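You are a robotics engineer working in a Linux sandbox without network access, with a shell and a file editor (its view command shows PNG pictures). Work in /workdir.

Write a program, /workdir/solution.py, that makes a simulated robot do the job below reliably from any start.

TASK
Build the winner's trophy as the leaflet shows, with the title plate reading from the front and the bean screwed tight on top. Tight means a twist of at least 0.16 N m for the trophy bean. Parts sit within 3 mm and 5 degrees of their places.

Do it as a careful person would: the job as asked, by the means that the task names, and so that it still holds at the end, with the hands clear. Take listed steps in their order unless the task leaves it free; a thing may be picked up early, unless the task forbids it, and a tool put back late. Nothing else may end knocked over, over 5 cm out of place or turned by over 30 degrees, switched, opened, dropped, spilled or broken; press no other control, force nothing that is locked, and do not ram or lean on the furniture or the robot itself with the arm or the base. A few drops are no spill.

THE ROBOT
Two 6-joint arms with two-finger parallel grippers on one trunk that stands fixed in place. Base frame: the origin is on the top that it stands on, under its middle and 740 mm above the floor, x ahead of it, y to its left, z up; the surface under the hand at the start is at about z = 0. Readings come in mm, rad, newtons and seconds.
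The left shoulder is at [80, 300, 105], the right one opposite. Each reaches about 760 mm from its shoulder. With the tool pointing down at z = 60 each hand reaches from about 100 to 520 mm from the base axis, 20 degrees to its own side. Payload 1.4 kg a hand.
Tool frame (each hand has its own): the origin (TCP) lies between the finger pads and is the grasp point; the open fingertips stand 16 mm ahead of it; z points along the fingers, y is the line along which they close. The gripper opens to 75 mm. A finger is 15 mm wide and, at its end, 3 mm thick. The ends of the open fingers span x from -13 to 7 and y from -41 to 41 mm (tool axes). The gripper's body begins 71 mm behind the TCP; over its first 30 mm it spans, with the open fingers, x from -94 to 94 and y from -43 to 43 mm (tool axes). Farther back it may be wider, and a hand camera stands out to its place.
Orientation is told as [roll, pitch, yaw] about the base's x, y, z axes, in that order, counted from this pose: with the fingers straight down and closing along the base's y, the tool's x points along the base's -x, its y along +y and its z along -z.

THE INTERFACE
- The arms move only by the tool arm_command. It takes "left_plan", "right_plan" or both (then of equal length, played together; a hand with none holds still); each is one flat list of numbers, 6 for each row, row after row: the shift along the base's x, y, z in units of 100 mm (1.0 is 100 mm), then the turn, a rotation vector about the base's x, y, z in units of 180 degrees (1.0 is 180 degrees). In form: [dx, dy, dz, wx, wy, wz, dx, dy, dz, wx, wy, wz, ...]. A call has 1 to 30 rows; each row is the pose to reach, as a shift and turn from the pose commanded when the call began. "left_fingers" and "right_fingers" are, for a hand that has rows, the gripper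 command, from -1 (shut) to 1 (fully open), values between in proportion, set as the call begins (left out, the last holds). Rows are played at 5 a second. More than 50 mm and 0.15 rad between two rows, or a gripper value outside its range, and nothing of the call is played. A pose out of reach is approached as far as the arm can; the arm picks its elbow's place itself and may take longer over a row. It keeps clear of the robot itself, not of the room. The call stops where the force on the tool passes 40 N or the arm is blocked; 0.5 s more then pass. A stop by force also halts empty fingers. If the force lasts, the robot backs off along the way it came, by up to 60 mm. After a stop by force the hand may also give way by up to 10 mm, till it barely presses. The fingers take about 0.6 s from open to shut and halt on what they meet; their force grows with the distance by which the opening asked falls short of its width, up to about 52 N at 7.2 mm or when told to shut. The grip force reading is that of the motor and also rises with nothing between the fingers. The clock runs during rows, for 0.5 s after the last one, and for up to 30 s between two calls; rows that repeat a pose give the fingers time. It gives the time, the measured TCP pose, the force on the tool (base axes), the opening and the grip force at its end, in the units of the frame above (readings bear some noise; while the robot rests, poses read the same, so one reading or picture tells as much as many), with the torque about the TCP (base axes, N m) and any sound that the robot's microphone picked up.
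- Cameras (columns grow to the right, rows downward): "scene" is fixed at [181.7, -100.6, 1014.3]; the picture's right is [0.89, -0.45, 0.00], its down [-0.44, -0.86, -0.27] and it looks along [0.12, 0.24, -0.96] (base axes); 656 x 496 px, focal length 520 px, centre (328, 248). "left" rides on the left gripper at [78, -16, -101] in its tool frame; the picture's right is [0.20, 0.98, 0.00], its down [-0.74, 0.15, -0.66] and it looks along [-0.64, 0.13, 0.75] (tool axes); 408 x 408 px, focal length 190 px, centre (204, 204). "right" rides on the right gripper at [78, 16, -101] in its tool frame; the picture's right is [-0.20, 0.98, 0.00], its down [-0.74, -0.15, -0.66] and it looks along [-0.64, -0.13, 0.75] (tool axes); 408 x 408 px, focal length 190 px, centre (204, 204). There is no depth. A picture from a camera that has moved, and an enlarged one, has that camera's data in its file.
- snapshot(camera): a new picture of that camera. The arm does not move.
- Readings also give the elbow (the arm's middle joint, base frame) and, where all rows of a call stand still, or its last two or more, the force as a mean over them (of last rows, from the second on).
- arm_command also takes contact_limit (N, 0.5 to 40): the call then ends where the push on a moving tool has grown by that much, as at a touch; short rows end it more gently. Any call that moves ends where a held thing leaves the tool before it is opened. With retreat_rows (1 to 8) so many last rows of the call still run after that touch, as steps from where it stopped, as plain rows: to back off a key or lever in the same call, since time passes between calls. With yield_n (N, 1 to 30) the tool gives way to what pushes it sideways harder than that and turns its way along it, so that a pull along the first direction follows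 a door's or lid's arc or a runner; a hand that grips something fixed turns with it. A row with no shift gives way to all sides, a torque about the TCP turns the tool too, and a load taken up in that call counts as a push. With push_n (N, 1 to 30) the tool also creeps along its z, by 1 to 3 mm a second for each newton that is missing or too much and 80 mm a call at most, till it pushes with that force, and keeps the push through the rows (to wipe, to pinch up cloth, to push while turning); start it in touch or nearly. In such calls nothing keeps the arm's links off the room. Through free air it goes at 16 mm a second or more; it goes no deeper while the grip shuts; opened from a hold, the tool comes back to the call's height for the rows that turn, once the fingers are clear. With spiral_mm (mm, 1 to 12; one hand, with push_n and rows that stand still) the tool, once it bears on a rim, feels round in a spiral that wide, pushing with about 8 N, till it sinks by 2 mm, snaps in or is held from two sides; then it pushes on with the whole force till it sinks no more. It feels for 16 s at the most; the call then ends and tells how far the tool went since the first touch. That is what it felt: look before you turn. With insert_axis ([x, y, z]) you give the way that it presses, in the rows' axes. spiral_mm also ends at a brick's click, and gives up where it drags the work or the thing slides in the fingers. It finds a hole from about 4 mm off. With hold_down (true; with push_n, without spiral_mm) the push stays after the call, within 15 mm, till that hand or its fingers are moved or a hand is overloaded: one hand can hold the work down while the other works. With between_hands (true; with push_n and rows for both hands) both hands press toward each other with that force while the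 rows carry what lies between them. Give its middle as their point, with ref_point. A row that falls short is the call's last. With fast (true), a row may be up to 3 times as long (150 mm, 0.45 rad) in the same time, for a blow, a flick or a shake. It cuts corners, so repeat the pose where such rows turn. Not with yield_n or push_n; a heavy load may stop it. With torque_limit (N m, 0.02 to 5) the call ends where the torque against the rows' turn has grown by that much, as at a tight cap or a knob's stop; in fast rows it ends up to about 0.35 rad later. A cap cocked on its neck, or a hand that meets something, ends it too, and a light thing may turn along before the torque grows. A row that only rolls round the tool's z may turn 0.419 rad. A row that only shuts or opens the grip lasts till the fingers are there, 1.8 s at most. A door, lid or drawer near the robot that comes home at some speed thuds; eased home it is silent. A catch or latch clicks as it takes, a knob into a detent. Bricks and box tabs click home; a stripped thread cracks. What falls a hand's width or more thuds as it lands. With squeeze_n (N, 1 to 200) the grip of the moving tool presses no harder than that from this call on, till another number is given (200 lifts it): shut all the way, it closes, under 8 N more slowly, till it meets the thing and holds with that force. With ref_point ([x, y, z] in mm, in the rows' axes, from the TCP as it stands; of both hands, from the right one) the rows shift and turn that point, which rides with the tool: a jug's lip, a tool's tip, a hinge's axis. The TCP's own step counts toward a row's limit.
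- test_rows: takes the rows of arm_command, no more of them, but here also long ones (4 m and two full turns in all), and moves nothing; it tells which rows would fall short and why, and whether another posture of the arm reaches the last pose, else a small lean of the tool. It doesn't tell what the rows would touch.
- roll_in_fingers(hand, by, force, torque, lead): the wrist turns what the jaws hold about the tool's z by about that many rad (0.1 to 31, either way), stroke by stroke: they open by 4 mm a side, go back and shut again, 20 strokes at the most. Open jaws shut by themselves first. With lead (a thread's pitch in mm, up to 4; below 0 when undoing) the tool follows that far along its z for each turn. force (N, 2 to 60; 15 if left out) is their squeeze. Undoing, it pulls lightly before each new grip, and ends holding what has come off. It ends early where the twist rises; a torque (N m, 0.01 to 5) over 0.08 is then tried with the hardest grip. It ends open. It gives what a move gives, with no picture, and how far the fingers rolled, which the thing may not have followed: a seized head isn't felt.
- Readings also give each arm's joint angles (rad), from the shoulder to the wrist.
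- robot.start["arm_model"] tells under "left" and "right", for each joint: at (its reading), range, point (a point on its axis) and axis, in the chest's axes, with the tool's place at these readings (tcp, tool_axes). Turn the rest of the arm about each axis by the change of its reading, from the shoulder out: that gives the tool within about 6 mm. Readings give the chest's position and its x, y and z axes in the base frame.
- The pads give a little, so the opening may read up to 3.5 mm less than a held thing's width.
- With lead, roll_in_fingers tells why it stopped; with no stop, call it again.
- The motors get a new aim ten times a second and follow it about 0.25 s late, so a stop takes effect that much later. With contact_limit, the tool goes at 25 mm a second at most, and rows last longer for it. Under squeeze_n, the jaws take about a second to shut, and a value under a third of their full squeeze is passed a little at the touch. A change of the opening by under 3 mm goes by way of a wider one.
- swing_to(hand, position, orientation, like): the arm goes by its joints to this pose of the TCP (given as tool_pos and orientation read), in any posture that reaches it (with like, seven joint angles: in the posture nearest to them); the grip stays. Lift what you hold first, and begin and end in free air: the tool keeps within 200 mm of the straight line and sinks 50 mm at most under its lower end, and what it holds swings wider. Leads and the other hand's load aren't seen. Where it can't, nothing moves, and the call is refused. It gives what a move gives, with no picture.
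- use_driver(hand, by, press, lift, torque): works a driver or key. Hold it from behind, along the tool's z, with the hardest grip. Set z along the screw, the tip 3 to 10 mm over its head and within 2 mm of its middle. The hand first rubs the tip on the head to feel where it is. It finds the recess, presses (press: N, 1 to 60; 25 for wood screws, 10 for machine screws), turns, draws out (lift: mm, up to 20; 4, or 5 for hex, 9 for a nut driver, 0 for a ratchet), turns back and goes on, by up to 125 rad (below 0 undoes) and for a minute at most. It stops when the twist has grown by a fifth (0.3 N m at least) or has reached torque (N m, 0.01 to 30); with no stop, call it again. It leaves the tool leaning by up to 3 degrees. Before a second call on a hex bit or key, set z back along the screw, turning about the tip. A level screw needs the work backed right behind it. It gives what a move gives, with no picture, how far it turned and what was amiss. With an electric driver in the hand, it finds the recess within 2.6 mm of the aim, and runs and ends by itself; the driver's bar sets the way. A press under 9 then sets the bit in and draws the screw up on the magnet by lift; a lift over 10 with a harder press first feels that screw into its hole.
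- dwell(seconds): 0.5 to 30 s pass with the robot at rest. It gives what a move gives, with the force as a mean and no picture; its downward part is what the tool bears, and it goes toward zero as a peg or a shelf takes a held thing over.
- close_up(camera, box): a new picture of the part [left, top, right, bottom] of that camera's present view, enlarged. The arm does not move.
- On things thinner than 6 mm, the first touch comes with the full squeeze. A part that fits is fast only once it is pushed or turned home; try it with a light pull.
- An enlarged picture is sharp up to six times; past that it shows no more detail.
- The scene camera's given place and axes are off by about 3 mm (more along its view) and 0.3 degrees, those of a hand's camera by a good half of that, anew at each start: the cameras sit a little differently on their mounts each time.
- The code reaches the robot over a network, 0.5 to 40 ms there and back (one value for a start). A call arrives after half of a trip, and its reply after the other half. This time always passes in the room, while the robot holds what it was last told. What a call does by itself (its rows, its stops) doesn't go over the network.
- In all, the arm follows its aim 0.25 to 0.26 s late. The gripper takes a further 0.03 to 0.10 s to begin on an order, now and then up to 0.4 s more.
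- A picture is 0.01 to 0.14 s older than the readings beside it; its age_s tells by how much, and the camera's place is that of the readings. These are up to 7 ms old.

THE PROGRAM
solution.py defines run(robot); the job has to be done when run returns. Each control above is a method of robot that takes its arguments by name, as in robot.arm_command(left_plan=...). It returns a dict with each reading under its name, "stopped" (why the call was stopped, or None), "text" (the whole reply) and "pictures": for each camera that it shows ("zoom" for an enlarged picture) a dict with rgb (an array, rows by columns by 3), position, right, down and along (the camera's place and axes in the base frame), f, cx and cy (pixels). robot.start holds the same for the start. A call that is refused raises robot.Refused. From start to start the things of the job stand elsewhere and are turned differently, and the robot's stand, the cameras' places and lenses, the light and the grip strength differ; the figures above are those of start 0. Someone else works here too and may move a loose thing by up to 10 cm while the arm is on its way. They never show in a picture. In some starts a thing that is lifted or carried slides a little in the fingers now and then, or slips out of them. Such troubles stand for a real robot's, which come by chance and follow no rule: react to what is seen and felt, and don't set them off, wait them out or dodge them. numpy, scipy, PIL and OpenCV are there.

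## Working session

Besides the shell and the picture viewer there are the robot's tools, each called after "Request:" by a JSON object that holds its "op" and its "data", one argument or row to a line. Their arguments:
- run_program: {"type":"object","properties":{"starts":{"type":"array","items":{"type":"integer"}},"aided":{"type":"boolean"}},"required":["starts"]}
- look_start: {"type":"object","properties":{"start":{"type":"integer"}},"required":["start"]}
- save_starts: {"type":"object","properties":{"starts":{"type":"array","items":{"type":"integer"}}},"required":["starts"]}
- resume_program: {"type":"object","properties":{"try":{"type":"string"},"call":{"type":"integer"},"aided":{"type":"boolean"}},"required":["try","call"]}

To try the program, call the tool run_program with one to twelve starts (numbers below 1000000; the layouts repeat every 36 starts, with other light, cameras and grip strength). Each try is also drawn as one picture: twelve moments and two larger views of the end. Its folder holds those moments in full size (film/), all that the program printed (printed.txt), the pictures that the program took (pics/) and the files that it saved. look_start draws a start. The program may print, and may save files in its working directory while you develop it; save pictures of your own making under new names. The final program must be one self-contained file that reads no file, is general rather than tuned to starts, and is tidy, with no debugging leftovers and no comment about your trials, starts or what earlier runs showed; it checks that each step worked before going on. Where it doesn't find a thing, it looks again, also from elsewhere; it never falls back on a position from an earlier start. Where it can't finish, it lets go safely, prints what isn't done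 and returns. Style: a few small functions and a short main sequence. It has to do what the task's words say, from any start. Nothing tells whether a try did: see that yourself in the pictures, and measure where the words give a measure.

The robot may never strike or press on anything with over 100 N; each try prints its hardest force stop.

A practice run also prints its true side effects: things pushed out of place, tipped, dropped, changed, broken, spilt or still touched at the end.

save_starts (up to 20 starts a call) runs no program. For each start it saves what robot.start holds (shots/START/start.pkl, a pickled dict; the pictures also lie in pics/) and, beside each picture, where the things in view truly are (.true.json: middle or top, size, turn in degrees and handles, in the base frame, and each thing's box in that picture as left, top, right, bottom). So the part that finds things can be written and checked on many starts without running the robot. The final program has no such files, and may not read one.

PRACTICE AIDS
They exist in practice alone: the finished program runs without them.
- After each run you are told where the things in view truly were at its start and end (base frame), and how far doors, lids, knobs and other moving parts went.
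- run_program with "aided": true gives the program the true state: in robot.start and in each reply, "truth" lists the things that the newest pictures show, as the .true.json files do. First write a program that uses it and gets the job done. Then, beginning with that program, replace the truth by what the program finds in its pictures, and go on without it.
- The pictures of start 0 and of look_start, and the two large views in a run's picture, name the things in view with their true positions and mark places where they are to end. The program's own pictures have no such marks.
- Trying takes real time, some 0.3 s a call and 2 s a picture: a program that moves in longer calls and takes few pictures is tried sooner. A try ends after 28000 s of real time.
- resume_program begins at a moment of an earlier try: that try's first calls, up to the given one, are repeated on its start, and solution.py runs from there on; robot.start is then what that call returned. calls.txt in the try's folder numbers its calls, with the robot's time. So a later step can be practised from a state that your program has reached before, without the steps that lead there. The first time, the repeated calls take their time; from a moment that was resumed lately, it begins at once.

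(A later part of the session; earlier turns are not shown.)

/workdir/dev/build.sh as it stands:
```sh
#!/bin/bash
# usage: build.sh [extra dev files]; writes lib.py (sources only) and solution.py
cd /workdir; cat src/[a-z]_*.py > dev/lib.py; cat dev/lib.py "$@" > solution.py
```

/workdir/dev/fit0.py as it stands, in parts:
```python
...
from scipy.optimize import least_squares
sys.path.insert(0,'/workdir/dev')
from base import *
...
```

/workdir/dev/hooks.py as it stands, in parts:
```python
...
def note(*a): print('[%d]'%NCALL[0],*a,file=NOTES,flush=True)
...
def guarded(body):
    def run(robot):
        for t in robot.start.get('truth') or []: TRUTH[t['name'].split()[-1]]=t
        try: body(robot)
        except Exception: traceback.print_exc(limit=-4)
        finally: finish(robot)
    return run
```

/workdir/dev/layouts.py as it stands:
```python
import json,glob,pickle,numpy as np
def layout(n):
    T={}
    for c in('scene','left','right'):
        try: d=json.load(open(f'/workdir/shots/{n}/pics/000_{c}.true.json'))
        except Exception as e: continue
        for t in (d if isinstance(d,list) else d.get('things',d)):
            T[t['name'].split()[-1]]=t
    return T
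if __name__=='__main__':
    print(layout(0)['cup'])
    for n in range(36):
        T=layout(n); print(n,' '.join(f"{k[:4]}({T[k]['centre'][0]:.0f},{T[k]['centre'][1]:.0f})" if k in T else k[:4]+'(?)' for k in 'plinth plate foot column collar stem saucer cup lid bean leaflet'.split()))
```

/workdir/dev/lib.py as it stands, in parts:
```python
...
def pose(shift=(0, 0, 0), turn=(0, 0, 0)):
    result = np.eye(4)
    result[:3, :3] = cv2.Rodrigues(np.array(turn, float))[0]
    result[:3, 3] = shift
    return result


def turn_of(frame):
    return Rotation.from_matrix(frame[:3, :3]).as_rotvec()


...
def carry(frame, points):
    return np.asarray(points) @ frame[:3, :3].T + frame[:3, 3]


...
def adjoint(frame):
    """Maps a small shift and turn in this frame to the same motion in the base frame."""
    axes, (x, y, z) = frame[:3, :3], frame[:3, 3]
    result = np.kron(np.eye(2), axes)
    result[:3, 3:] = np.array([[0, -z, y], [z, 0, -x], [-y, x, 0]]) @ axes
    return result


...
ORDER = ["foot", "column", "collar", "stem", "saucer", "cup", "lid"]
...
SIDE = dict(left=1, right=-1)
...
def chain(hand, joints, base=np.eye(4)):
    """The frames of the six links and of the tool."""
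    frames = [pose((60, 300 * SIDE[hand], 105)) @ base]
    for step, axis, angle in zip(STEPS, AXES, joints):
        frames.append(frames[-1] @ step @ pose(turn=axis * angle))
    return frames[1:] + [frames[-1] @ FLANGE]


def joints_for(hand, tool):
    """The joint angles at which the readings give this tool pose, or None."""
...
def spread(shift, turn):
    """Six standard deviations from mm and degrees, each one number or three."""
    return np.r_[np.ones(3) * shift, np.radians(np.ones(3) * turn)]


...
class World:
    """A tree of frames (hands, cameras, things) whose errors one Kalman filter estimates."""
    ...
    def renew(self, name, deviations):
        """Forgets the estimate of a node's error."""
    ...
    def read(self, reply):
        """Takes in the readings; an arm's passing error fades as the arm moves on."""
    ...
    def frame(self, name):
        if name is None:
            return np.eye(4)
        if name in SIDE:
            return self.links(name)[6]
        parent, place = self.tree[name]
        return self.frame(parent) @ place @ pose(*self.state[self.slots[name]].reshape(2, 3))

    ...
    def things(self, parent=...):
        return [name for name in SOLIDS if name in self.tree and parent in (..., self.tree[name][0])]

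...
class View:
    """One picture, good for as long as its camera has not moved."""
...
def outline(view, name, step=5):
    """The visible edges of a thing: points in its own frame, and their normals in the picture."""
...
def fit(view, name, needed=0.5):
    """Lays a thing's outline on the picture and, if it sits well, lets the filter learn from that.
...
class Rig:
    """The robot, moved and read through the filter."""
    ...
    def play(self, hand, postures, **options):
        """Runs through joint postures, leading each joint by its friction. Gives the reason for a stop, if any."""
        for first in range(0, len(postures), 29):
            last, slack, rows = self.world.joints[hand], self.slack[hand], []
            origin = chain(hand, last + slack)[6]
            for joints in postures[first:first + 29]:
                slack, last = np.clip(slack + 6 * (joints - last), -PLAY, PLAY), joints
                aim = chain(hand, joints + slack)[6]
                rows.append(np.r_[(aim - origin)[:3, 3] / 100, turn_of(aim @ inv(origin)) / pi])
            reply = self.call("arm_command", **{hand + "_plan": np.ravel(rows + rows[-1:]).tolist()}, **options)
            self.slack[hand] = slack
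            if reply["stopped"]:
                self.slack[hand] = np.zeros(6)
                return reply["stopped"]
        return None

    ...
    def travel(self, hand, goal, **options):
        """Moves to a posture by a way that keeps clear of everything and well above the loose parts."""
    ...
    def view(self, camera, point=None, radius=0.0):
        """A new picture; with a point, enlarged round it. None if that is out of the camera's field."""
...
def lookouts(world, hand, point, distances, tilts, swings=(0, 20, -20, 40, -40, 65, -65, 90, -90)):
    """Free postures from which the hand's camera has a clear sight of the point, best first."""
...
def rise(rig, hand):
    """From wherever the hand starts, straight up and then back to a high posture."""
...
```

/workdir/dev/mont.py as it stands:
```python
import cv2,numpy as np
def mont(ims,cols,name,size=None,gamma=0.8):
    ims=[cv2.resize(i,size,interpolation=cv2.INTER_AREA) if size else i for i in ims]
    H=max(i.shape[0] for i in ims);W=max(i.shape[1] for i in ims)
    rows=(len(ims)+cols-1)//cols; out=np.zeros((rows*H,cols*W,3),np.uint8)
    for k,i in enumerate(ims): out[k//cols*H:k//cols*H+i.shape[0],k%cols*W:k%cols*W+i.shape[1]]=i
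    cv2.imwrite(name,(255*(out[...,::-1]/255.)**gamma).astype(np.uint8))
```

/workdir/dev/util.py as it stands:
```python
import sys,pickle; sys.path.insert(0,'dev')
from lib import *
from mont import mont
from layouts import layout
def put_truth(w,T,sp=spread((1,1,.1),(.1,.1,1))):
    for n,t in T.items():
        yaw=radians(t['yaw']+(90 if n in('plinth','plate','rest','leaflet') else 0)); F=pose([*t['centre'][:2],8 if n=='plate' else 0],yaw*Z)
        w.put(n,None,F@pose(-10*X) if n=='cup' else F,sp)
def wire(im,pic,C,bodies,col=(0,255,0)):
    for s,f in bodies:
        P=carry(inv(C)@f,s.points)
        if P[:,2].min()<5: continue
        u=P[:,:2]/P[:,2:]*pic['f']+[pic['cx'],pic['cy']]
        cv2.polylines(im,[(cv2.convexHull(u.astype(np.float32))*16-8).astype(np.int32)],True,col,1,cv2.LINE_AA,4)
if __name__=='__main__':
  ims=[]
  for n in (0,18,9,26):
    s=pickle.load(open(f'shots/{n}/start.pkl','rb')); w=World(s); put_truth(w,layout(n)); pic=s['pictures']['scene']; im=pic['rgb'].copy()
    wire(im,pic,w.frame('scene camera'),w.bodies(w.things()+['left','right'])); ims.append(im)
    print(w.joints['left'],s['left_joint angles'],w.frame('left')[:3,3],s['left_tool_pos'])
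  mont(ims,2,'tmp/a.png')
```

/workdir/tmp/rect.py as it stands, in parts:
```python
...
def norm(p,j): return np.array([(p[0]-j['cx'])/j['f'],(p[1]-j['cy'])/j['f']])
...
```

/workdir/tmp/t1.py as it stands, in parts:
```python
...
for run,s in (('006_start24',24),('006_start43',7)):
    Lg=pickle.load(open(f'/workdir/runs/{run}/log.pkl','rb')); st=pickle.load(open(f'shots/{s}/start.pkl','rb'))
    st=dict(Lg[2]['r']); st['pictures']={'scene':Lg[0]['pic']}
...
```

```bash
cd /workdir; cat runs/012_start0/printed.txt | tail -5; grep -v fit runs/012_start*/notes.txt | cut -c1-200; grep "fit left" runs/012_start19/notes.txt | head -90 | cut -c1-80
```

```text
runs/012_start0/notes.txt:[5] ['plate', 'foot', 'column', 'collar', 'stem', 'saucer', 'cup', 'lid', 'bean', 'rest', 'plinth', 'leaflet']
runs/012_start19/notes.txt:[5] ['plate', 'foot', 'column', 'collar', 'stem', 'saucer', 'cup', 'lid', 'bean', 'rest', 'leaflet', 'plinth']
runs/012_start28/notes.txt:[5] ['plate', 'foot', 'column', 'collar', 'stem', 'saucer', 'cup', 'lid', 'bean', 'rest', 'plinth', 'leaflet']
[29]    fit left plinth share 0.86 side 12.5 depth 4.2 (d 355 f 240)
[29]    fit left foot share 0.88 side 1.2 depth 0.3 (d 500 f 240)
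[29]    fit left collar share 0.95 side 2.4 depth 0.6 (d 526 f 240)
[29]    fit left saucer share 0.98 side 1.0 depth -0.2 (d 418 f 240)
[29]    fit left bean share 1.00 side 0.5 depth -0.3 (d 515 f 240)
[30]    fit left plinth share 0.94 side 0.2 depth 0.4 (d 358 f 1142)
[31]    fit left plinth share 0.75 side 1.0 depth -0.5 (d 358 f 863)
[34]    fit left plinth share 0.70 side 10.2 depth -4.0 (d 297 f 250)
[34]    fit left foot share 0.93 side 3.5 depth 0.4 (d 396 f 250)
[34]    fit left column share 1.00 side 3.2 depth 0.1 (d 388 f 250)
[34]    fit left collar share 0.95 side 0.9 depth 0.4 (d 467 f 250)
[34]    fit left stem share 0.89 side 1.8 depth 0.4 (d 284 f 250)
[34]    fit left saucer share 0.87 side 1.2 depth 0.3 (d 394 f 250)
[34]    fit left lid share 1.00 side 0.5 depth 0.3 (d 572 f 250)
[34]    fit left bean share 1.00 side 0.2 depth 0.1 (d 432 f 250)
[34]    fit left rest share 0.77 side 0.1 depth -0.0 (d 371 f 250)
[35]    fit left plinth share 0.93 side 0.2 depth -0.1 (d 294 f 1142)
[36]    fit left plinth share 0.80 side 1.3 depth 0.9 (d 294 f 631)
[39]    fit left plinth share 0.72 side 1.0 depth -0.6 (d 291 f 255)
[39]    fit left foot share 0.94 side 1.2 depth 0.4 (d 393 f 255)
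[39]    fit left column share 0.97 side 0.8 depth 0.4 (d 389 f 255)
[39]    fit left collar share 0.74 side 0.2 depth 0.2 (d 469 f 255)
[39]    fit left stem share 0.89 side 0.5 depth -0.2 (d 282 f 255)
[39]    fit left saucer share 0.97 side 0.4 depth 0.2 (d 394 f 255)
[39]    fit left lid share 0.94 side 0.2 depth 0.1 (d 572 f 255)
[39]    fit left bean share 0.95 side 0.2 depth 0.1 (d 431 f 255)
[40]    fit left plinth share 0.94 side 0.0 depth -0.1 (d 291 f 1142)
[41]    fit left plinth share 0.46 side 0.0 depth 0.0 (d 291 f 611)
[44]    fit left plinth share 0.81 side 11.0 depth 4.9 (d 368 f 354)
[44]    fit left foot share 0.89 side 1.7 depth 0.4 (d 541 f 354)
[44]    fit left collar share 1.00 side 0.4 depth 0.5 (d 560 f 354)
[44]    fit left saucer share 0.92 side 0.5 depth 0.7 (d 428 f 354)
[45]    fit left plinth share 0.78 side 0.0 depth 0.5 (d 375 f 1142)
[46]    fit left plinth share 0.86 side 0.1 depth 0.2 (d 375 f 947)
[49]    fit left column share 0.13 side 0.0 depth 0.0 (d 241 f 1142)
[50]    fit left saucer share 0.32 side 0.0 depth 0.0 (d 242 f 190)
[50]    fit left plate share 1.00 side 18.7 depth 1.1 (d 249 f 190)
[50]    fit left rest share 0.50 side 3.1 depth 1.3 (d 262 f 190)
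[53]    fit left column share 0.02 side 0.0 depth 0.0 (d 243 f 1142)
[54]    fit left plinth share 0.63 side 9.8 depth -1.5 (d 331 f 190)
[54]    fit left saucer share 0.30 side 0.0 depth 0.0 (d 312 f 190)
[54]    fit left plate share 0.33 side 0.0 depth 0.0 (d 189 f 190)
[54]    fit left rest share 0.52 side 6.9 depth 6.0 (d 204 f 190)
[57]    fit left stem share 0.96 side 5.0 depth -4.5 (d 247 f 1142)
[58]    fit left plinth share 0.83 side 2.6 depth -2.3 (d 325 f 190)
[58]    fit left column share 1.00 side 2.4 depth -2.8 (d 239 f 190)
[58]    fit left saucer share 0.97 side 0.8 depth 0.8 (d 307 f 190)
[58]    fit left cup share 0.72 side 1.0 depth 1.5 (d 212 f 190)
[58]    fit left rest share 0.36 side 0.0 depth 0.0 (d 198 f 190)
[62]    fit left stem share 0.05 side 0.0 depth 0.0 (d 252 f 1142)
[63]    fit left plinth share 0.78 side 7.7 depth 1.3 (d 236 f 190)
[63]    fit left column share 0.38 side 0.0 depth 0.0 (d 382 f 190)
[63]    fit left saucer share 0.52 side 7.8 depth 1.2 (d 373 f 190)
[63]    fit left cup share 0.12 side 0.0 depth 0.0 (d 280 f 190)
[63]    fit left plate share 0.47 side 0.0 depth 0.0 (d 362 f 190)
[63]    fit left rest share 0.22 side 0.0 depth 0.0 (d 366 f 190)
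[66]    fit left saucer share 0.30 side 0.0 depth 0.0 (d 251 f 826)
[67]    fit left plinth share 0.82 side 7.5 depth 1.1 (d 277 f 190)
[67]    fit left column share 0.98 side 5.5 depth 4.7 (d 165 f 190)
[70]    fit left saucer share 0.19 side 0.0 depth 0.0 (d 186 f 616)
[71]    fit left plinth share 0.88 side 2.2 depth 0.3 (d 229 f 190)
[71]    fit left collar share 0.95 side 3.9 depth -5.4 (d 324 f 190)
[74]    fit left cup share 0.13 side 0.0 depth 0.0 (d 241 f 784)
[75]    fit left column share 0.97 side 12.8 depth -3.4 (d 333 f 190)
[75]    fit left stem share 0.88 side 6.0 depth -5.9 (d 243 f 190)
[75]    fit left plate share 0.94 side 0.4 depth 0.3 (d 279 f 190)
[75]    fit left rest share 0.65 side 0.5 depth -0.4 (d 290 f 190)
[79]    fit left cup share 0.79 side 4.7 depth 0.4 (d 187 f 616)
[80]    fit left plinth share 0.85 side 2.1 depth 0.1 (d 373 f 190)
[80]    fit left column share 1.00 side 0.8 depth 0.6 (d 303 f 190)
[80]    fit left stem share 1.00 side 0.0 depth 0.0 (d 263 f 190)
[80]    fit left plate share 1.00 side 0.3 depth 0.2 (d 211 f 190)
[80]    fit left rest share 0.48 side 0.0 depth 0.0 (d 221 f 190)
[83]    fit left plate share 0.94 side 4.0 depth 0.8 (d 181 f 543)
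[84]    fit left plinth share 0.97 side 4.4 depth -2.8 (d 310 f 190)
[84]    fit left column share 0.97 side 1.7 depth 1.3 (d 256 f 190)
[84]    fit left stem share 0.31 side 0.0 depth 0.0 (d 209 f 190)
[84]    fit left saucer share 0.82 side 0.1 depth -0.0 (d 328 f 190)
[84]    fit left rest share 0.37 side 0.0 depth 0.0 (d 192 f 190)
[87]    fit left plate share 0.91 side 0.5 depth 0.0 (d 243 f 726)
[88]    fit left plinth share 0.86 side 4.6 depth -5.6 (d 390 f 190)
[88]    fit left column share 1.00 side 2.4 depth 0.2 (d 300 f 190)
[88]    fit left stem share 1.00 side 0.7 depth -0.2 (d 298 f 190)
[88]    fit left saucer share 0.96 side 0.3 depth 0.3 (d 372 f 190)
[88]    fit left cup share 0.83 side 0.3 depth 0.5 (d 258 f 190)
[88]    fit left rest share 0.47 side 0.0 depth 0.0 (d 254 f 190)
```

```bash
cd /workdir; cat > dev/extract.py <<'E'
import sys,pickle,time,glob,os; sys.path.insert(0,'/workdir/dev')
from util import *
np.set_printoptions(precision=2,suppress=True,linewidth=170)
def load(run):
    D=pickle.load(open(f'/workdir/runs/{run}/log.pkl','rb'))
    for e in D['log']:
        for c,p in e['r']['pics'].items(): p['file']=f"/workdir/runs/{run}/pics/{e['n']:03d}_{c}.png"
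    return D
def pic(e):
    (c,p),=e['r']['pics'].items(); return dict(p,rgb=cv2.imread(p['file'])[...,::-1].copy())
def extract(run):
    D=load(run); w=World(D['start']); T={t['name'].split()[-1]:t for t in D['start']['truth']}; out=[]; groups=[]
    for e in D['log']:
        for t in e['r'].get('truth') or []: T[t['name'].split()[-1]]=t
        if e['control']=='arm_command': groups.append([])
        elif e['r']['pics'] and e['args']['camera']!='scene' and groups: groups[-1].append((e,dict(T)))
    for g in groups:
        if not g or len({e['args']['camera'] for e,_ in g})>1: continue
        e,T=min(g,key=lambda a:list(a[0]['r']['pics'].values())[0]['f']); h=e['args']['camera']
        if list(e['r']['pics'].values())[0]['f']>450: continue
        w=World(D['start']); w.read(e['r']); put_truth(w,T,spread((.4,.4,.1),(.05,.05,.4)))
        w.renew(h,np.r_[np.zeros(21),spread(12,3)]); w.renew(h+' camera',np.zeros(6)); names=[n for n in ['plinth']+ORDER+['bean','plate'] if n in T]
        v=View(w,h,pic(e)); O=[(n,*outline(v,n,4)) for n in names]
        P=np.vstack([carry(w.frame(n),s) for n,s,_ in O]); N=np.vstack([k for _,_,k in O])
        if len(P)<60: continue
        k=len(P)//250+1; P,N=P[::k],N[::k]
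        C=w.frame(v.camera); L=carry(inv(C),P); F=cv2.GaussianBlur(v.colour,(0,0),2*v.focal/190); F0=F[...,:1]+25; gx=cv2.Sobel(F,-1,1,0)/F0; gy=cv2.Sobel(F,-1,0,1)/F0
        gr=np.radians(np.mgrid[-9:9.1:.7,-9:9.1:.7,-7:7.1:1.4].reshape(3,-1).T); sc=[]
        for Rm in np.array_split(Rotation.from_rotvec(gr).as_matrix(),10):
            q=L@Rm; p=np.clip((q[...,:2]/q[...,2:]*v.focal+v.centre).astype(int),0,407); m=norm(gx[p[...,1],p[...,0]]*N[:,:1]+gy[p[...,1],p[...,0]]*N[:,1:],axis=2); sc.append((m/(m+.2)).mean(1))
        d=inv(w.frame(h))@C@pose(turn=gr[np.concatenate(sc).argmax()])@inv(C)@w.frame(h)
        sl=w.slots[h][21:]; w.state[sl]=np.r_[d[:3,3],turn_of(d)]
        # camera-centred doubt
        A=inv(adjoint(w.frame(h)))@adjoint(C); order=sorted(O,key=lambda o:-len(o[1]))
        for it,(a,b) in enumerate(((8,1.5),(4,.8),(4,.8))):
            st=w.state[sl].copy(); put_truth(w,T,spread((.4,.4,.1),(.05,.05,.4))); w.cov[sl]=0; w.cov[:,sl]=0; w.cov[np.ix_(sl,sl)]=A@np.diag(spread(a,b)**2)@A.T
            sh={n:fit(v,n,.6) for n,_,_ in order}
        for e2,_ in g:
            if e2 is not e:
                v2=View(w,h,pic(e2))
                for n in names: fit(v2,n,.65)
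        sd=np.sqrt(np.diag(w.cov)[sl]); good=[n for n,s in sh.items() if s and s>.6]
        out.append(dict(run=run,h=h,n=e['n'],q=w.joints[h].copy(),true=w.frame(h),cov=w.cov[np.ix_(sl,sl)].copy(),good=good,sh=sh))
    return out
if __name__=='__main__':
    for run in sys.argv[1:]:
        o=extract(run); pickle.dump(o,open(f'/workdir/tmp/ex_{run}.pkl','wb'))
        print(run,len(o),np.median([np.sqrt(np.diag(a['cov'])) for a in o],0)*[1,1,1,57,57,57],[len(a['good']) for a in o])
E
(python3 dev/extract.py 012_start0 012_start28 & python3 dev/extract.py 012_start19; wait); cat > tmp/v.py <<'E'
import sys; sys.path.insert(0,'dev')
from extract import *
o=pickle.load(open('tmp/ex_012_start19.pkl','rb'))
for a in o:
    N=chain(a['h'],a['q'])[6]; qt=joints_for(a['h'],a['true'])
    print(a['h'][0],np.degrees(a['q']).round().astype(int),'dq',np.degrees(qt-a['q']).round(1),'dp',(a['true']-N)[:3,3].round(0),'dr tool',np.degrees(turn_of(inv(N)@a['true'])).round(1),len(a['good']))
E
python3 tmp/v.py
```

```text
Traceback (most recent call last):
  File "/workdir/dev/extract.py", line 47, in <module>
    o=extract(run); pickle.dump(o,open(f'/workdir/tmp/ex_{run}.pkl','wb'))
  File "/workdir/dev/extract.py", line 21, in extract
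    w=World(D['start']); w.read(e['r']); put_truth(w,T,spread((.4,.4,.1),(.05,.05,.4)))
                         ~~~~~~^^^^^^^^
  File "/workdir/dev/lib.py", line 281, in read
    joints = joints_for(hand, tool_reading(reply, hand))
                              ~~~~~~~~~~~~^^^^^^^^^^^^^
  File "/workdir/dev/lib.py", line 233, in tool_reading
    frame = pose(reply[hand + "_tool_pos"], Rotation.from_euler("xyz", reply[hand + "_orientation"]).as_rotvec())
                 ~~~~~^^^^^^^^^^^^^^^^^^^^
KeyError: 'left_tool_pos'
Traceback (most recent call last):
  File "/workdir/dev/extract.py", line 47, in <module>
    o=extract(run); pickle.dump(o,open(f'/workdir/tmp/ex_{run}.pkl','wb'))
  File "/workdir/dev/extract.py", line 21, in extract
    w=World(D['start']); w.read(e['r']); put_truth(w,T,spread((.4,.4,.1),(.05,.05,.4)))
                         ~~~~~~^^^^^^^^
  File "/workdir/dev/lib.py", line 281, in read
    joints = joints_for(hand, tool_reading(reply, hand))
                              ~~~~~~~~~~~~^^^^^^^^^^^^^
  File "/workdir/dev/lib.py", line 233, in tool_reading
    frame = pose(reply[hand + "_tool_pos"], Rotation.from_euler("xyz", reply[hand + "_orientation"]).as_rotvec())
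                 ~~~~~^^^^^^^^^^^^^^^^^^^^
KeyError: 'left_tool_pos'
Traceback (most recent call last):
  File "/workdir/tmp/v.py", line 3, in <module>
    o=pickle.load(open('tmp/ex_012_start19.pkl','rb'))
                  ~~~~^^^^^^^^^^^^^^^^^^^^^^^^^^^^^^^
FileNotFoundError: [Errno 2] No such file or directory: 'tmp/ex_012_start19.pkl'
```

```bash
cd /workdir; python3 - <<'E'
s=open('dev/extract.py').read()
s=s.replace("    for e in D['log']:\n        for c,p in","    last=D['start']\n    for e in D['log']:\n        if 'left_tool_pos' in e['r']: last=e['r']\n        e['read']=last\n        for c,p in")
s=s.replace("w.read(e['r'])","w.read(e['read'])")
open('dev/extract.py','w').write(s)
E
(python3 dev/extract.py 012_start0 012_start28 & python3 dev/extract.py 012_start19; wait);python3 tmp/v.py
```

```text
[ WARN:0@0.421] global loadsave.cpp:275 findDecoder imread_('/workdir/runs/012_start19/pics/029_zoom.png'): can't open/read file: check file path/integrity
Traceback (most recent call last):
  File "/workdir/dev/extract.py", line 50, in <module>
    o=extract(run); pickle.dump(o,open(f'/workdir/tmp/ex_{run}.pkl','wb'))
  File "/workdir/dev/extract.py", line 26, in extract
    v=View(w,h,pic(e)); O=[(n,*outline(v,n,4)) for n in names]
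               ~~~^^^
  File "/workdir/dev/extract.py", line 13, in pic
    (c,p),=e['r']['pics'].items(); return dict(p,rgb=cv2.imread(p['file'])[...,::-1].copy())
                                                     ~~~~~~~~~~~~~~~~~~~~~^^^^^^^^^^
TypeError: 'NoneType' object is not subscriptable
[ WARN:0@0.456] global loadsave.cpp:275 findDecoder imread_('/workdir/runs/012_start0/pics/029_zoom.png'): can't open/read file: check file path/integrity
Traceback (most recent call last):
  File "/workdir/dev/extract.py", line 50, in <module>
    o=extract(run); pickle.dump(o,open(f'/workdir/tmp/ex_{run}.pkl','wb'))
  File "/workdir/dev/extract.py", line 26, in extract
    v=View(w,h,pic(e)); O=[(n,*outline(v,n,4)) for n in names]
               ~~~^^^
  File "/workdir/dev/extract.py", line 13, in pic
    (c,p),=e['r']['pics'].items(); return dict(p,rgb=cv2.imread(p['file'])[...,::-1].copy())
                                                     ~~~~~~~~~~~~~~~~~~~~~^^^^^^^^^^
TypeError: 'NoneType' object is not subscriptable
Traceback (most recent call last):
  File "/workdir/tmp/v.py", line 3, in <module>
    o=pickle.load(open('tmp/ex_012_start19.pkl','rb'))
                  ~~~~^^^^^^^^^^^^^^^^^^^^^^^^^^^^^^^
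FileNotFoundError: [Errno 2] No such file or directory: 'tmp/ex_012_start19.pkl'
```

```bash
cd /workdir; ls runs/012_start19/pics | wc -l; ls runs/012_start19/pics | grep png | tr '\n' ' '; sed -n 25,32p runs/012_start19/calls.txt; ls -la runs/012_start19
```

```text
194
000_left.png 000_right.png 000_scene.png 004_scene.png 005_left.png 006_right.png 007_zoom.png 008_zoom.png 009_zoom.png 010_zoom.png 011_zoom.png 012_zoom.png 013_zoom.png 014_zoom.png 015_zoom.png 016_zoom.png 017_zoom.png 019_zoom.png 020_zoom.png 023_zoom.png 025_zoom.png 027_zoom.png 028_zoom.png 032_zoom.png 033_zoom.png 034_zoom.png 038_zoom.png 039_zoom.png 040_zoom.png 043_zoom.png 044_zoom.png 045_zoom.png 049_zoom.png 050_zoom.png 051_zoom.png 055_zoom.png 056_left.png 060_zoom.png 061_left.png 065_zoom.png 066_left.png 071_zoom.png 072_left.png 076_zoom.png 077_left.png 081_zoom.png 082_left.png 086_zoom.png 087_left.png 092_zoom.png 093_left.png 097_zoom.png 098_left.png 102_zoom.png 103_left.png 107_zoom.png 108_zoom.png 110_zoom.png 112_zoom.png 115_zoom.png 116_zoom.png 119_zoom.png 120_zoom.png 121_zoom.png 125_zoom.png 126_zoom.png 127_zoom.png 130_zoom.png 131_zoom.png 132_zoom.png 136_zoom.png 137_zoom.png 138_zoom.png 142_zoom.png 143_right.png 146_zoom.png 147_right.png 151_zoom.png 152_right.png 155_zoom.png 156_right.png 160_zoom.png 161_right.png 164_zoom.png 165_right.png 169_zoom.png 170_right.png 173_zoom.png 174_right.png 178_zoom.png 179_right.png 182_zoom.png 183_right.png 186_zoom.png 187_right.png 191_zoom.png 192_right.png 25 14.8 s close_up
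26 14.8 s close_up
27 18.6 s arm_command
28 19.7 s dwell
29 19.7 s close_up
30 20.3 s close_up
31 20.4 s close_up
32 23.0 s arm_command
total 5968
drwxr-xr-x  4 agent agent    4096 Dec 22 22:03 .
drwxr-xr-x 23 agent agent    4096 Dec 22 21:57 ..
-rw-r--r--  1 agent agent    3358 Jan  1  1970 calls.txt
drwxr-xr-x  2 agent agent    4096 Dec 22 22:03 film
-rw-r--r--  1 agent agent 1250821 Jan  1  1970 film.png
-rw-r--r--  1 agent agent 4769866 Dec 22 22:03 log.pkl
-rw-r--r--  1 agent agent   12537 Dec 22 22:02 notes.txt
drwxr-xr-x  2 agent agent   12288 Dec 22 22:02 pics
-rw-r--r--  1 agent agent       0 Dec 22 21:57 printed.txt
-rw-r--r--  1 agent agent   36868 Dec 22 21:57 solution.py
```

```bash
cd /workdir; python3 - <<'E'
s=open('dev/extract.py').read()
s=s.replace("    last=D['start']\n","    last=D['start']; files=iter(sorted([f for f in glob.glob(f'/workdir/runs/{run}/pics/*.png') if '/000_' not in f],key=lambda f:int(os.path.basename(f).split('_')[0])))\n")
s=s.replace("""p['file']=f"/workdir/runs/{run}/pics/{e['n']:03d}_{c}.png\"""","p['file']=next(files,None)")
open('dev/extract.py','w').write(s)
E
(python3 dev/extract.py 012_start0 012_start28 & python3 dev/extract.py 012_start19; wait);python3 tmp/v.py
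```

```text
012_start19 30 [0.36 0.44 0.43 0.11 0.1  0.07] [6, 8, 8, 4, 3, 6, 8, 6, 6, 4, 4, 6, 6, 7, 4, 7, 6, 6, 4, 3, 4, 3, 6, 6, 5, 3, 1, 3, 6, 6]
012_start0 28 [0.36 0.43 0.37 0.1  0.1  0.07] [7, 4, 5, 7, 4, 6, 5, 6, 6, 6, 2, 4, 4, 2, 5, 5, 4, 6, 7, 8, 4, 4, 5, 6, 3, 4, 4, 6]
012_start28 25 [0.41 0.53 0.59 0.13 0.11 0.09] [5, 5, 5, 4, 4, 1, 3, 2, 5, 4, 6, 5, 3, 3, 4, 3, 2, 2, 3, 5, 4, 2, 3, 2, 2]
l [-50 -12  88  77 -14  26] dq [-2.9 -0.8 -0.5 -0.6  1.9 -4.4] dp [-9. -6.  7.] dr tool [-1.  -1.  -1.5] 6
l [-63  -4  92  68  10 -20] dq [-2.2 -0.4  0.2 -0.7  0.9 -4. ] dp [-10.  -8.   2.] dr tool [ 0.5 -1.2 -2.2] 8
l [-65  -6  95  65  13 -21] dq [-2.4 -0.3  0.2 -0.6  1.  -4.1] dp [-10.  -8.   2.] dr tool [ 0.5 -1.1 -2.2] 8
l [-27 -30 107  74 -33  46] dq [-2.2 -2.4  0.4 -1.3  1.2 -3.8] dp [-7. -3.  6.] dr tool [-1.2 -1.2 -0.5] 4
l [-33  15  81  67  17 -43] dq [-0.4 -1.8  2.  -1.9 -0.3 -2.7] dp [-2. -5.  2.] dr tool [ 1.5 -0.9 -2.8] 3
l [-23  16  82  67 -12  45] dq [-0.5 -3.2  3.7 -3.1  0.1 -2.4] dp [-6. -3.  3.] dr tool [-1.7 -1.9 -1.3] 6
l [-33  -2 104  85 -20 104] dq [-1.2 -3.1  2.7 -3.   0.3 -3.8] dp [-4. -1.  0.] dr tool [-2.7  1.  -1.6] 8
l [-74  -7 112  81  34 -93] dq [-2.5 -0.3  0.6 -0.3 -0.4 -5.4] dp [-9. -8. -2.] dr tool [ 1.4  0.3 -3.4] 6
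l [-16   5 112  38 -42  56] dq [-0.1 -3.1  2.9 -2.4 -0.2 -2.2] dp [-7. -0.  5.] dr tool [-1.3 -1.2 -0.4] 6
l [-39  34  68  63 -13  41] dq [-0.6 -3.2  5.  -4.2  0.3 -2.7] dp [-6. -2.  2.] dr tool [-1.6 -1.7 -1.6] 4
l [-16 -11 110  83   5 -53] dq [ 0.3 -1.9  0.9 -1.2 -1.1 -1.9] dp [ 0. -3.  2.] dr tool [ 2.4 -0.3 -2.4] 4
l [-17 -18 125  79 -19 102] dq [ 0.1 -3.4  2.  -1.6 -0.2 -2.2] dp [-3.  1.  0.] dr tool [-2.9  0.3 -1.2] 6
l [-17   1 109  52  -7  22] dq [-0.5 -3.   2.8 -2.5 -0.2 -2.3] dp [-5. -4.  3.] dr tool [-0.6 -2.6 -1.5] 6
l [-23  11  85  83  -3  61] dq [-1.  -3.   2.8 -2.5  0.5 -3.1] dp [-6. -3.  3.] dr tool [-2.5 -0.9 -2. ] 7
r [ 34 -40 137  32  38 -27] dq [ 2.4 -0.8 -0.   0.5 -4.8  1.4] dp [-0. -2. -2.] dr tool [ 2.3  1.9 -0.1] 4
r [ 75  -1  89  70 -25  51] dq [ 1.8  1.  -0.9  0.7 -3.4  1.4] dp [-1.  3.  1.] dr tool [ 1.7 -2.1 -0.5] 7
r [ 88 -30 110  64 -30  41] dq [ 2.3  1.2 -1.1  1.2 -3.6  1.7] dp [-0.  2.  3.] dr tool [ 1.8 -1.5 -0.6] 6
r [ 66 -43 117  60  -4   4] dq [ 3.8  0.3 -0.4  0.7 -5.2  2. ] dp [-0. -1.  1.] dr tool [ 2.4  0.  -0.7] 6
r [ 22 -16 118  77   2  29] dq [ 2.1 -0.5  0.4 -0.5 -3.   1.7] dp [ 1. -1. -2.] dr tool [ 2.2 -2.  -0.5] 4
r [ 34 -29 133  66 -14  65] dq [ 1.  -0.   0.  -0.3 -2.1  1.1] dp [ 3. -1.  0.] dr tool [ 0.3 -2.   0.2] 3
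r [23  9 93 58  2  1] dq [ 1.7  1.1 -1.8  1.6 -3.2  1.4] dp [-0.  3.  1.] dr tool [ 2.6  0.9 -0.2] 4
r [22 14 96 51 -4 20] dq [ 2.   0.2 -0.4  0.4 -3.5  1.9] dp [-1.  4.  0.] dr tool [ 2.7 -0.9  0.1] 3
r [ 82  -8 126  17 -24  24] dq [ 1.7  1.1 -0.8  0.8 -3.6  0.9] dp [-1.  1. -1.] dr tool [ 2.4 -0.6 -0.7] 6
r [ 81  -6 124  17 -24  25] dq [ 1.2  1.  -1.9  2.4 -2.3  0.6] dp [-2.  1.  2.] dr tool [ 1.7  0.3 -0.9] 6
r [ 30  -5 124  16  26 -21] dq [ 1.9 -0.5  0.1  0.5 -3.9  0.9] dp [-3.  1. -2.] dr tool [ 2.2  1.6 -0.3] 5
r [42 35 65 59  3  0] dq [ 1.2  0.6 -0.8  0.7 -3.1  0.8] dp [-1.  2. -1.] dr tool [ 2.6  0.5 -0.4] 3
r [-14   1 112  49   4  -1] dq [ 1.7 -3.2  3.9 -2.9 -3.1  2. ] dp [-6.  3. -2.] dr tool [ 2.6 -2.1  0.3] 1
r [-14   0 111  50   9 -20] dq [ 1.  -2.2  2.5 -1.4 -2.6  1.6] dp [-6.  0. -1.] dr tool [ 2.5 -0.2  0.4] 3
r [ 18  -9 119  50   3   0] dq [ 1.7 -0.7  0.9 -0.6 -3.1  1.6] dp [-2. -0. -1.] dr tool [ 2.5 -0.4 -0.1] 6
r [ 24   2  97  79   6 -58] dq [ 1.6 -1.1  1.3 -0.9 -3.2  1.5] dp [-2. -2.  0.] dr tool [ 2.1  2.4 -0.2] 6
```

```bash
cd /workdir; cat > tmp/v.py <<'E'
import sys; sys.path.insert(0,'dev')
from extract import *
for run in ('012_start19','012_start0'):
  o=pickle.load(open(f'tmp/ex_{run}.pkl','rb'))
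  for a in sorted(o,key=lambda a:(a['h'],a['q'][0])):
    if len(a['good'])<3: continue
    N=chain(a['h'],a['q'])[6]; r=np.degrees(turn_of(a['true']@inv(N))); A=pose(turn=-a['q'][0]*Z)[:3,:3]
    print(a['h'][0],np.degrees(a['q']).round().astype(int),N[:3,3].round().astype(int),'dp',(a['true']-N)[:3,3].round(1),'dr base',r.round(1),'arm',(A@r).round(1))
E
python3 tmp/v.py
```

```text
l [-74  -7 112  81  34 -93] [175 106 126] dp [-8.6 -7.7 -2.1] dr base [-2.9 -0.9  2. ] arm [ 0. -3.  2.]
l [-65  -6  95  65  13 -21] [208  31 197] dp [-10.   -8.3   1.8] dr base [-1.9  0.1  1.7] arm [-0.9 -1.7  1.7]
l [-63  -4  92  68  10 -20] [210  33 197] dp [-9.6 -8.3  1.9] dr base [-1.8  0.   1.8] arm [-0.8 -1.6  1.8]
l [-50 -12  88  77 -14  26] [212  87 248] dp [-9.1 -6.   6.6] dr base [-1.  -0.3  1.8] arm [-0.4 -0.9  1.8]
l [-39  34  68  63 -13  41] [400   7  84] dp [-6.  -1.8  1.9] dr base [-1.5 -1.2  2. ] arm [-0.4 -1.9  2. ]
l [-33  15  81  67  17 -43] [388 109 150] dp [-2.1 -4.9  2.4] dr base [-2.3 -1.5  1.9] arm [-1.1 -2.4  1.9]
l [-33  -2 104  85 -20 104] [260 154 132] dp [-4.5 -1.4  0.2] dr base [-0.6 -2.1  2.4] arm [ 0.6 -2.1  2.4]
l [-27 -30 107  74 -33  46] [209 154 233] dp [-7.5 -2.8  5.8] dr base [-1.1 -0.8  1.2] arm [-0.7 -1.2  1.2]
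l [-23  11  85  83  -3  61] [348 208 152] dp [-5.7 -3.   2.6] dr base [-0.6 -2.5  2.1] arm [ 0.4 -2.5  2.1]
l [-23  16  82  67 -12  45] [403 149 139] dp [-5.9 -2.6  3.4] dr base [-1.4 -1.7  1.8] arm [-0.6 -2.1  1.8]
l [-17 -18 125  79 -19 102] [222 235  96] dp [-3.   0.8  0.4] dr base [-0.8 -2.2  2.1] arm [-0.1 -2.3  2.1]
l [-17   1 109  52  -7  22] [357 208  99] dp [-4.5 -3.7  2.6] dr base [-1.6 -2.   1.6] arm [-1.  -2.4  1.6]
l [-16 -11 110  83   5 -53] [233 229 144] dp [ 0.5 -3.3  1.8] dr base [-1.7 -1.9  2.2] arm [-1.1 -2.3  2.2]
l [-16   5 112  38 -42  56] [385 122 100] dp [-7. -0.  5.] dr base [-1.1 -0.8  1.2] arm [-0.9 -1.1  1.2]
r [-14   0 111  50   9 -20] [ 362 -360   93] dp [-6.   0.3 -0.8] dr base [-2.2 -0.5 -1.3] arm [-2.  -1.  -1.3]
r [ 18  -9 119  50   3   0] [ 316 -207   98] dp [-1.7 -0.2 -1.2] dr base [-2.1 -1.2 -0.8] arm [-2.4 -0.4 -0.8]
r [ 22 -16 118  77   2  29] [ 206 -214  127] dp [ 0.9 -1.  -1.7] dr base [-2.4 -1.7  0.4] arm [-2.9 -0.7  0.4]
r [22 14 96 51 -4 20] [ 408 -155   93] dp [-1.3  4.1  0.3] dr base [-2.5 -0.9 -1. ] arm [-2.6  0.1 -1. ]
r [23  9 93 58  2  1] [ 385 -159  136] dp [-0.2  2.5  1.5] dr base [-2.7 -0.1 -0.7] arm [-2.5  0.9 -0.7]
r [ 24   2  97  79   6 -58] [ 310 -207  148] dp [-1.7 -2.5  0.3] dr base [-2.6 -1.8 -0. ] arm [-3.1 -0.6 -0. ]
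r [ 30  -5 124  16  26 -21] [354 -58 111] dp [-2.8  0.8 -1.6] dr base [-2.2 -0.7 -1.5] arm [-2.2  0.5 -1.5]
r [ 34 -29 133  66 -14  65] [ 201 -210   88] dp [ 3.4 -1.5  0.3] dr base [-1.3 -1.5 -0.4] arm [-1.9 -0.6 -0.4]
r [ 34 -40 137  32  38 -27] [214 -92 166] dp [-0.4 -1.6 -2.2] dr base [-2.1 -0.9 -2. ] arm [-2.2  0.4 -2. ]
r [42 35 65 59  3  0] [403  22  98] dp [-1.2  1.5 -1.3] dr base [-2.2 -1.4 -0.6] arm [-2.6  0.5 -0.6]
r [ 66 -43 117  60  -4   4] [ 150 -120  224] dp [-0.4 -0.9  0.9] dr base [-1.1 -1.9 -1.3] arm [-2.2  0.3 -1.3]
r [ 75  -1  89  70 -25  51] [183   3 208] dp [-0.6  2.9  0.9] dr base [-0.9 -2.5 -0.7] arm [-2.7  0.2 -0.7]
r [ 81  -6 124  17 -24  25] [167  63 111] dp [-1.8  0.6  2.4] dr base [-1.4 -1.1 -0.7] arm [-1.3  1.2 -0.7]
r [ 82  -8 126  17 -24  24] [163  55 110] dp [-1.5  0.8 -0.8] dr base [-0.9 -1.9 -1.4] arm [-2.   0.7 -1.4]
r [ 88 -30 110  64 -30  41] [126 -74 228] dp [-0.1  1.6  3.2] dr base [-0.5 -2.1 -0.9] arm [-2.1  0.4 -0.9]
l [-100  -39  129   61   55  -57] [146 111 182] dp [ 3.2  2.2 -0.2] dr base [ 2.7 -0.3 -1. ] arm [-0.2  2.7 -1. ]
l [-82  33  68  63  13 -42] [ 129 -149   99] dp [ 4.8  3.3 -3.6] dr base [ 1.4 -0.3 -2. ] arm [ 0.5  1.4 -2. ]
l [-68 -28 118  50  28 -33] [210  80 191] dp [ 0.8  3.1 -1.2] dr base [ 2.1 -0.3 -2. ] arm [ 1.1  1.8 -2. ]
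l [-63  32  73  59  -9  19] [247 -98  79] dp [ 4.6  1.7 -3.2] dr base [ 0.5 -0.1 -1.6] arm [ 0.3  0.4 -1.6]
l [-60   0 108  39 -15  20] [220 -29 127] dp [ 2.3  0.  -1.4] dr base [ 1.4 -0.9 -1.9] arm [ 1.5  0.7 -1.9]
l [-55 -56 146  27   8  -7] [212 114 166] dp [ 1.5  1.8 -2.3] dr base [ 2.1 -1.2 -1.3] arm [ 2.2  1.1 -1.3]
l [-36 -18  89  81 -16  25] [226 144 264] dp [ 1.  -0.8  3. ] dr base [ 1.4 -0.6 -1.8] arm [ 1.5  0.3 -1.8]
l [-26  17  79  80   4 -41] [351 137 148] dp [0.4 4.3 0.8] dr base [ 0.1  0.3 -2. ] arm [ 0.   0.3 -2. ]
l [-25 -11 108  79   4 -41] [238 197 150] dp [-0.5  2.9  3.1] dr base [ 0.1  0.8 -2.4] arm [-0.3  0.8 -2.4]
l [-18 -25 127  46 -16  22] [287 193 128] dp [ 1.1  1.2 -0.5] dr base [ 1.2 -0.5 -1.9] arm [ 1.3 -0.1 -1.9]
l [-13 -23 117  82 -19  75] [223 249 145] dp [ 2.1 -1.7  0.1] dr base [ 0.1 -0.5 -2.2] arm [ 0.2 -0.5 -2.2]
l [ 25   3 107  71 -19  91] [316 406  92] dp [ 4.  -2.9 -0.2] dr base [ 0.1 -0.6 -2.3] arm [-0.2 -0.6 -2.3]
r [  5 -15 111  78  16 -74] [ 273 -276  147] dp [-0.   1.9 -4.4] dr base [2.2 0.6 0.7] arm [2.3 0.4 0.7]
r [ 17 -18 125  52  -2   2] [ 288 -236  100] dp [-2.6 -1.3 -6.9] dr base [1.6 1.  1.8] arm [1.8 0.5 1.8]
r [ 26  -8 127  15  22 -20] [368 -96 108] dp [-0.8 -2.6 -6.1] dr base [0.1 0.6 2. ] arm [0.4 0.5 2. ]
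r [ 35   7 103  50   5 -18] [344 -99 100] dp [-1.7 -4.7 -4.8] dr base [0.6 1.5 1.4] arm [1.3 0.9 1.4]
r [ 36   7 103  49  -3   1] [ 343 -100  101] dp [-3.7 -5.6 -7. ] dr base [1.3 1.1 1.5] arm [1.7 0.1 1.5]
r [ 42  27  66  66 -10  23] [390 -18 148] dp [-3.  -3.3 -5. ] dr base [-0.4  2.3  1.2] arm [1.3 2.  1.2]
r [ 53 -17 114  62  -3   3] [ 208 -114  147] dp [-3.  -5.3 -6.8] dr base [-0.2  1.8  1.5] arm [1.3 1.3 1.5]
r [ 56 -34 123  77  14 -49] [ 137 -171  146] dp [-3.3 -3.7 -5.1] dr base [0.6 1.7 0.6] arm [1.7 0.4 0.6]
r [ 59 -17 113  37  -3   2] [239 -12 199] dp [-0.8 -4.7 -6.9] dr base [-1.6  1.1  2. ] arm [0.2 1.9 2. ]
r [61 -2 79 72 -4  3] [224 -20 255] dp [-3.  -4.3 -3.7] dr base [-1.4  2.   1.5] arm [1.1 2.2 1.5]
r [ 69   4  70  80 -16  29] [200  -1 262] dp [-1.1 -5.6 -5. ] dr base [-1.6  2.4  1.3] arm [1.7 2.3 1.3]
r [ 70 -35 129  55 -24  35] [ 173 -121  139] dp [-1.4 -6.7 -8.6] dr base [-1.4  2.1  1.8] arm [1.5 2.1 1.8]
r [ 71 -13 109  79  -2   3] [ 126 -122  155] dp [-0.2 -7.7 -3.8] dr base [-0.4  2.9  0.8] arm [2.6 1.4 0.8]
r [ 73  15  61  83 -27  52] [210  44 243] dp [ 0.7 -7.7 -7.9] dr base [-1.8  2.8  1.2] arm [2.2 2.5 1.2]
```

```bash
cd /workdir; cat > dev/e6.py <<'E'
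def body(robot):
    rig=Rig(robot); w=rig.world; rng=np.random.default_rng(1)
    for h in SIDE: rise(rig,h)
    rig.view('scene'); [rig.view(h) for h in SIDE]
    put_truth(w,TRUTH)
    for h in SIDE:
        home=np.array([SIDE[h]*.3,-.3,1.4,1.,0,0]); qs=[]
        while len(qs)<60:
            p=carry(w.frame(rng.choice([n for n in w.things() if n not in('leaflet','stand')])),(0,0,20))+rng.normal(0,30,3)*[1,1,0]
            if norm((p-w.frame('plinth')[:3,3])[:2])>260: continue
            qs+=list(lookouts(w,h,p,(rng.uniform(200,420),),(rng.uniform(0,60),),(rng.uniform(-100,100),)))
        cur=w.joints[h]
        while qs:
            i=int(np.argmin([norm(q-cur) for q in qs])); cur=qs.pop(i)
            try: rig.travel(h,cur)
            except Trouble as e: note(e); continue
            rig.view(h)
            if len(qs)%20==0:
                for s in (1,-1,1,-1):
                    d=s*np.array([1,-1,-1,-1,1,1])*.035; rig.play(h,[cur+d,cur+d,cur+d/2,cur]); rig.view(h)
        rig.travel(h,home)
run=guarded(body)
E
dev/build.sh dev/hooks.py dev/e6.py
```

```text
(no output)
```

Request:
{"op": "run_program", "data": {
  "starts": [19,14],
  "aided": true
}}

```text
start 19: the program ran to its end; ended at 94 s after 94 calls; force stops 0; side effects: none; picture: runs/013_start19/film.png
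truly, at the start (base frame, mm): title plate middle [350.0, 213.0, 26.0], turned -66.0 degrees; trophy foot middle [201.0, -209.0, 9.0], turned 7.0 degrees; trophy column middle [406.0, 124.0, 17.0], turned -90.0 degrees; trophy collar middle [414.0, -159.0, 6.0], turned 60.0 degrees; trophy stem middle [239.0, 127.0, 10.0], turned 127.0 degrees; trophy saucer middle [403.0, 19.0, 10.0], turned 8.0 degrees; trophy cup middle [206.0, 232.0, 19.0], turned 148.0 degrees; trophy lid middle [357.0, -360.0, 9.0], turned 175.0 degrees; trophy bean middle [316.0, -212.0, 29.0], turned -118.0 degrees; plate rest middle [350.0, 213.0, 9.0], turned -66.0 degrees; leaflet middle [603.0, 46.0, 133.0], turned -93.0 degrees; trophy plinth middle [240.0, 0.0, 105.0], turned -90.0 degrees
truly, at the end (base frame, mm): title plate middle [350.0, 213.0, 26.0], turned -66.0 degrees; trophy foot middle [201.0, -209.0, 9.0], turned 7.0 degrees; trophy column middle [406.0, 124.0, 17.0], turned -90.0 degrees; trophy collar middle [414.0, -159.0, 6.0], turned 60.0 degrees; trophy saucer middle [403.0, 19.0, 10.0], turned 8.0 degrees; trophy lid middle [357.0, -360.0, 9.0], turned 175.0 degrees; trophy bean middle [316.0, -212.0, 29.0], turned -118.0 degrees; trophy plinth middle [240.0, 0.0, 105.0], turned -90.0 degrees; leaflet middle [603.0, 46.0, 133.0], turned -93.0 degrees; plate rest middle [350.0, 213.0, 9.0], turned -66.0 degrees
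Traceback (most recent call last):
  File "solution.py", line 569, in call
    reply = getattr(self.robot, control)(**arguments)
Refused: row 1 steps farther than a row can; nothing moved

The above exception was the direct cause of the following exception:

Traceback (most recent call last):
  File "solution.py", line 733, in body
    d=s*np.array([1,-1,-1,-1,1,1])*.035; rig.play(h,[cur+d,cur+d,cur+d/2,cur]); rig.view(h)
                                         ~~~~~~~~^^^^^^^^^^^^^^^^^^^^^^^^^^^^^
  File "solution.py", line 586, in play
    reply = self.call("arm_command", **{hand + "_plan": np.ravel(rows + rows[-1:]).tolist()}, **options)
  File "solution.py", line 680, in call
    r=_call(self,control,**k); NCALL[0]+=1
  File "solution.py", line 571, in call
    raise Trouble(f"{control} was refused: {refusal}") from refusal
<run_path>.Trouble: arm_command was refused: row 1 steps farther than a row can; nothing moved

start 14: the program ran to its end; ended at 44 s after 46 calls; force stops 0; side effects: none; picture: runs/013_start14/film.png
truly, at the start (base frame, mm): title plate middle [400.0, 223.0, 26.0], turned -107.0 degrees; trophy foot middle [356.0, -234.0, 9.0], turned -57.0 degrees; trophy column middle [393.0, -84.0, 17.0], turned 42.0 degrees; trophy collar middle [415.0, 121.0, 6.0], turned -31.0 degrees; trophy stem middle [305.0, 192.0, 10.0], turned 91.0 degrees; trophy saucer middle [157.0, -87.0, 10.0], turned 154.0 degrees; trophy cup middle [207.0, 181.0, 19.0], turned -4.0 degrees; trophy lid middle [138.0, -384.0, 9.0], turned 173.0 degrees; trophy bean middle [256.0, -132.0, 29.0], turned -24.0 degrees; plate rest middle [400.0, 223.0, 9.0], turned -107.0 degrees; trophy plinth middle [290.0, 50.0, 105.0], turned -90.0 degrees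; leaflet middle [647.0, 107.0, 133.0], turned -94.0 degrees
truly, at the end (base frame, mm): title plate middle [400.0, 223.0, 26.0], turned -107.0 degrees; trophy foot middle [356.0, -234.0, 9.0], turned -57.0 degrees; trophy column middle [393.0, -84.0, 17.0], turned 42.0 degrees; trophy collar middle [415.0, 121.0, 6.0], turned -31.0 degrees; trophy stem middle [305.0, 192.0, 10.0], turned 91.0 degrees; trophy saucer middle [157.0, -87.0, 10.0], turned 154.0 degrees; trophy cup middle [207.0, 181.0, 19.0], turned -4.0 degrees; trophy lid middle [138.0, -384.0, 9.0], turned 173.0 degrees; trophy bean middle [256.0, -132.0, 29.0], turned -24.0 degrees; plate rest middle [400.0, 223.0, 9.0], turned -107.0 degrees; trophy plinth middle [290.0, 50.0, 105.0], turned -90.0 degrees; leaflet middle [647.0, 107.0, 133.0], turned -94.0 degrees
Traceback (most recent call last):
  File "solution.py", line 569, in call
    reply = getattr(self.robot, control)(**arguments)
Refused: row 1 steps farther than a row can; nothing moved

The above exception was the direct cause of the following exception:

Traceback (most recent call last):
  File "solution.py", line 733, in body
    d=s*np.array([1,-1,-1,-1,1,1])*.035; rig.play(h,[cur+d,cur+d,cur+d/2,cur]); rig.view(h)
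                                         ~~~~~~~~^^^^^^^^^^^^^^^^^^^^^^^^^^^^^
  File "solution.py", line 586, in play
    reply = self.call("arm_command", **{hand + "_plan": np.ravel(rows + rows[-1:]).tolist()}, **options)
  File "solution.py", line 680, in call
    r=_call(self,control,**k); NCALL[0]+=1
  File "solution.py", line 571, in call
    raise Trouble(f"{control} was refused: {refusal}") from refusal
<run_path>.Trouble: arm_command was refused: row 1 steps farther than a row can; nothing moved
```

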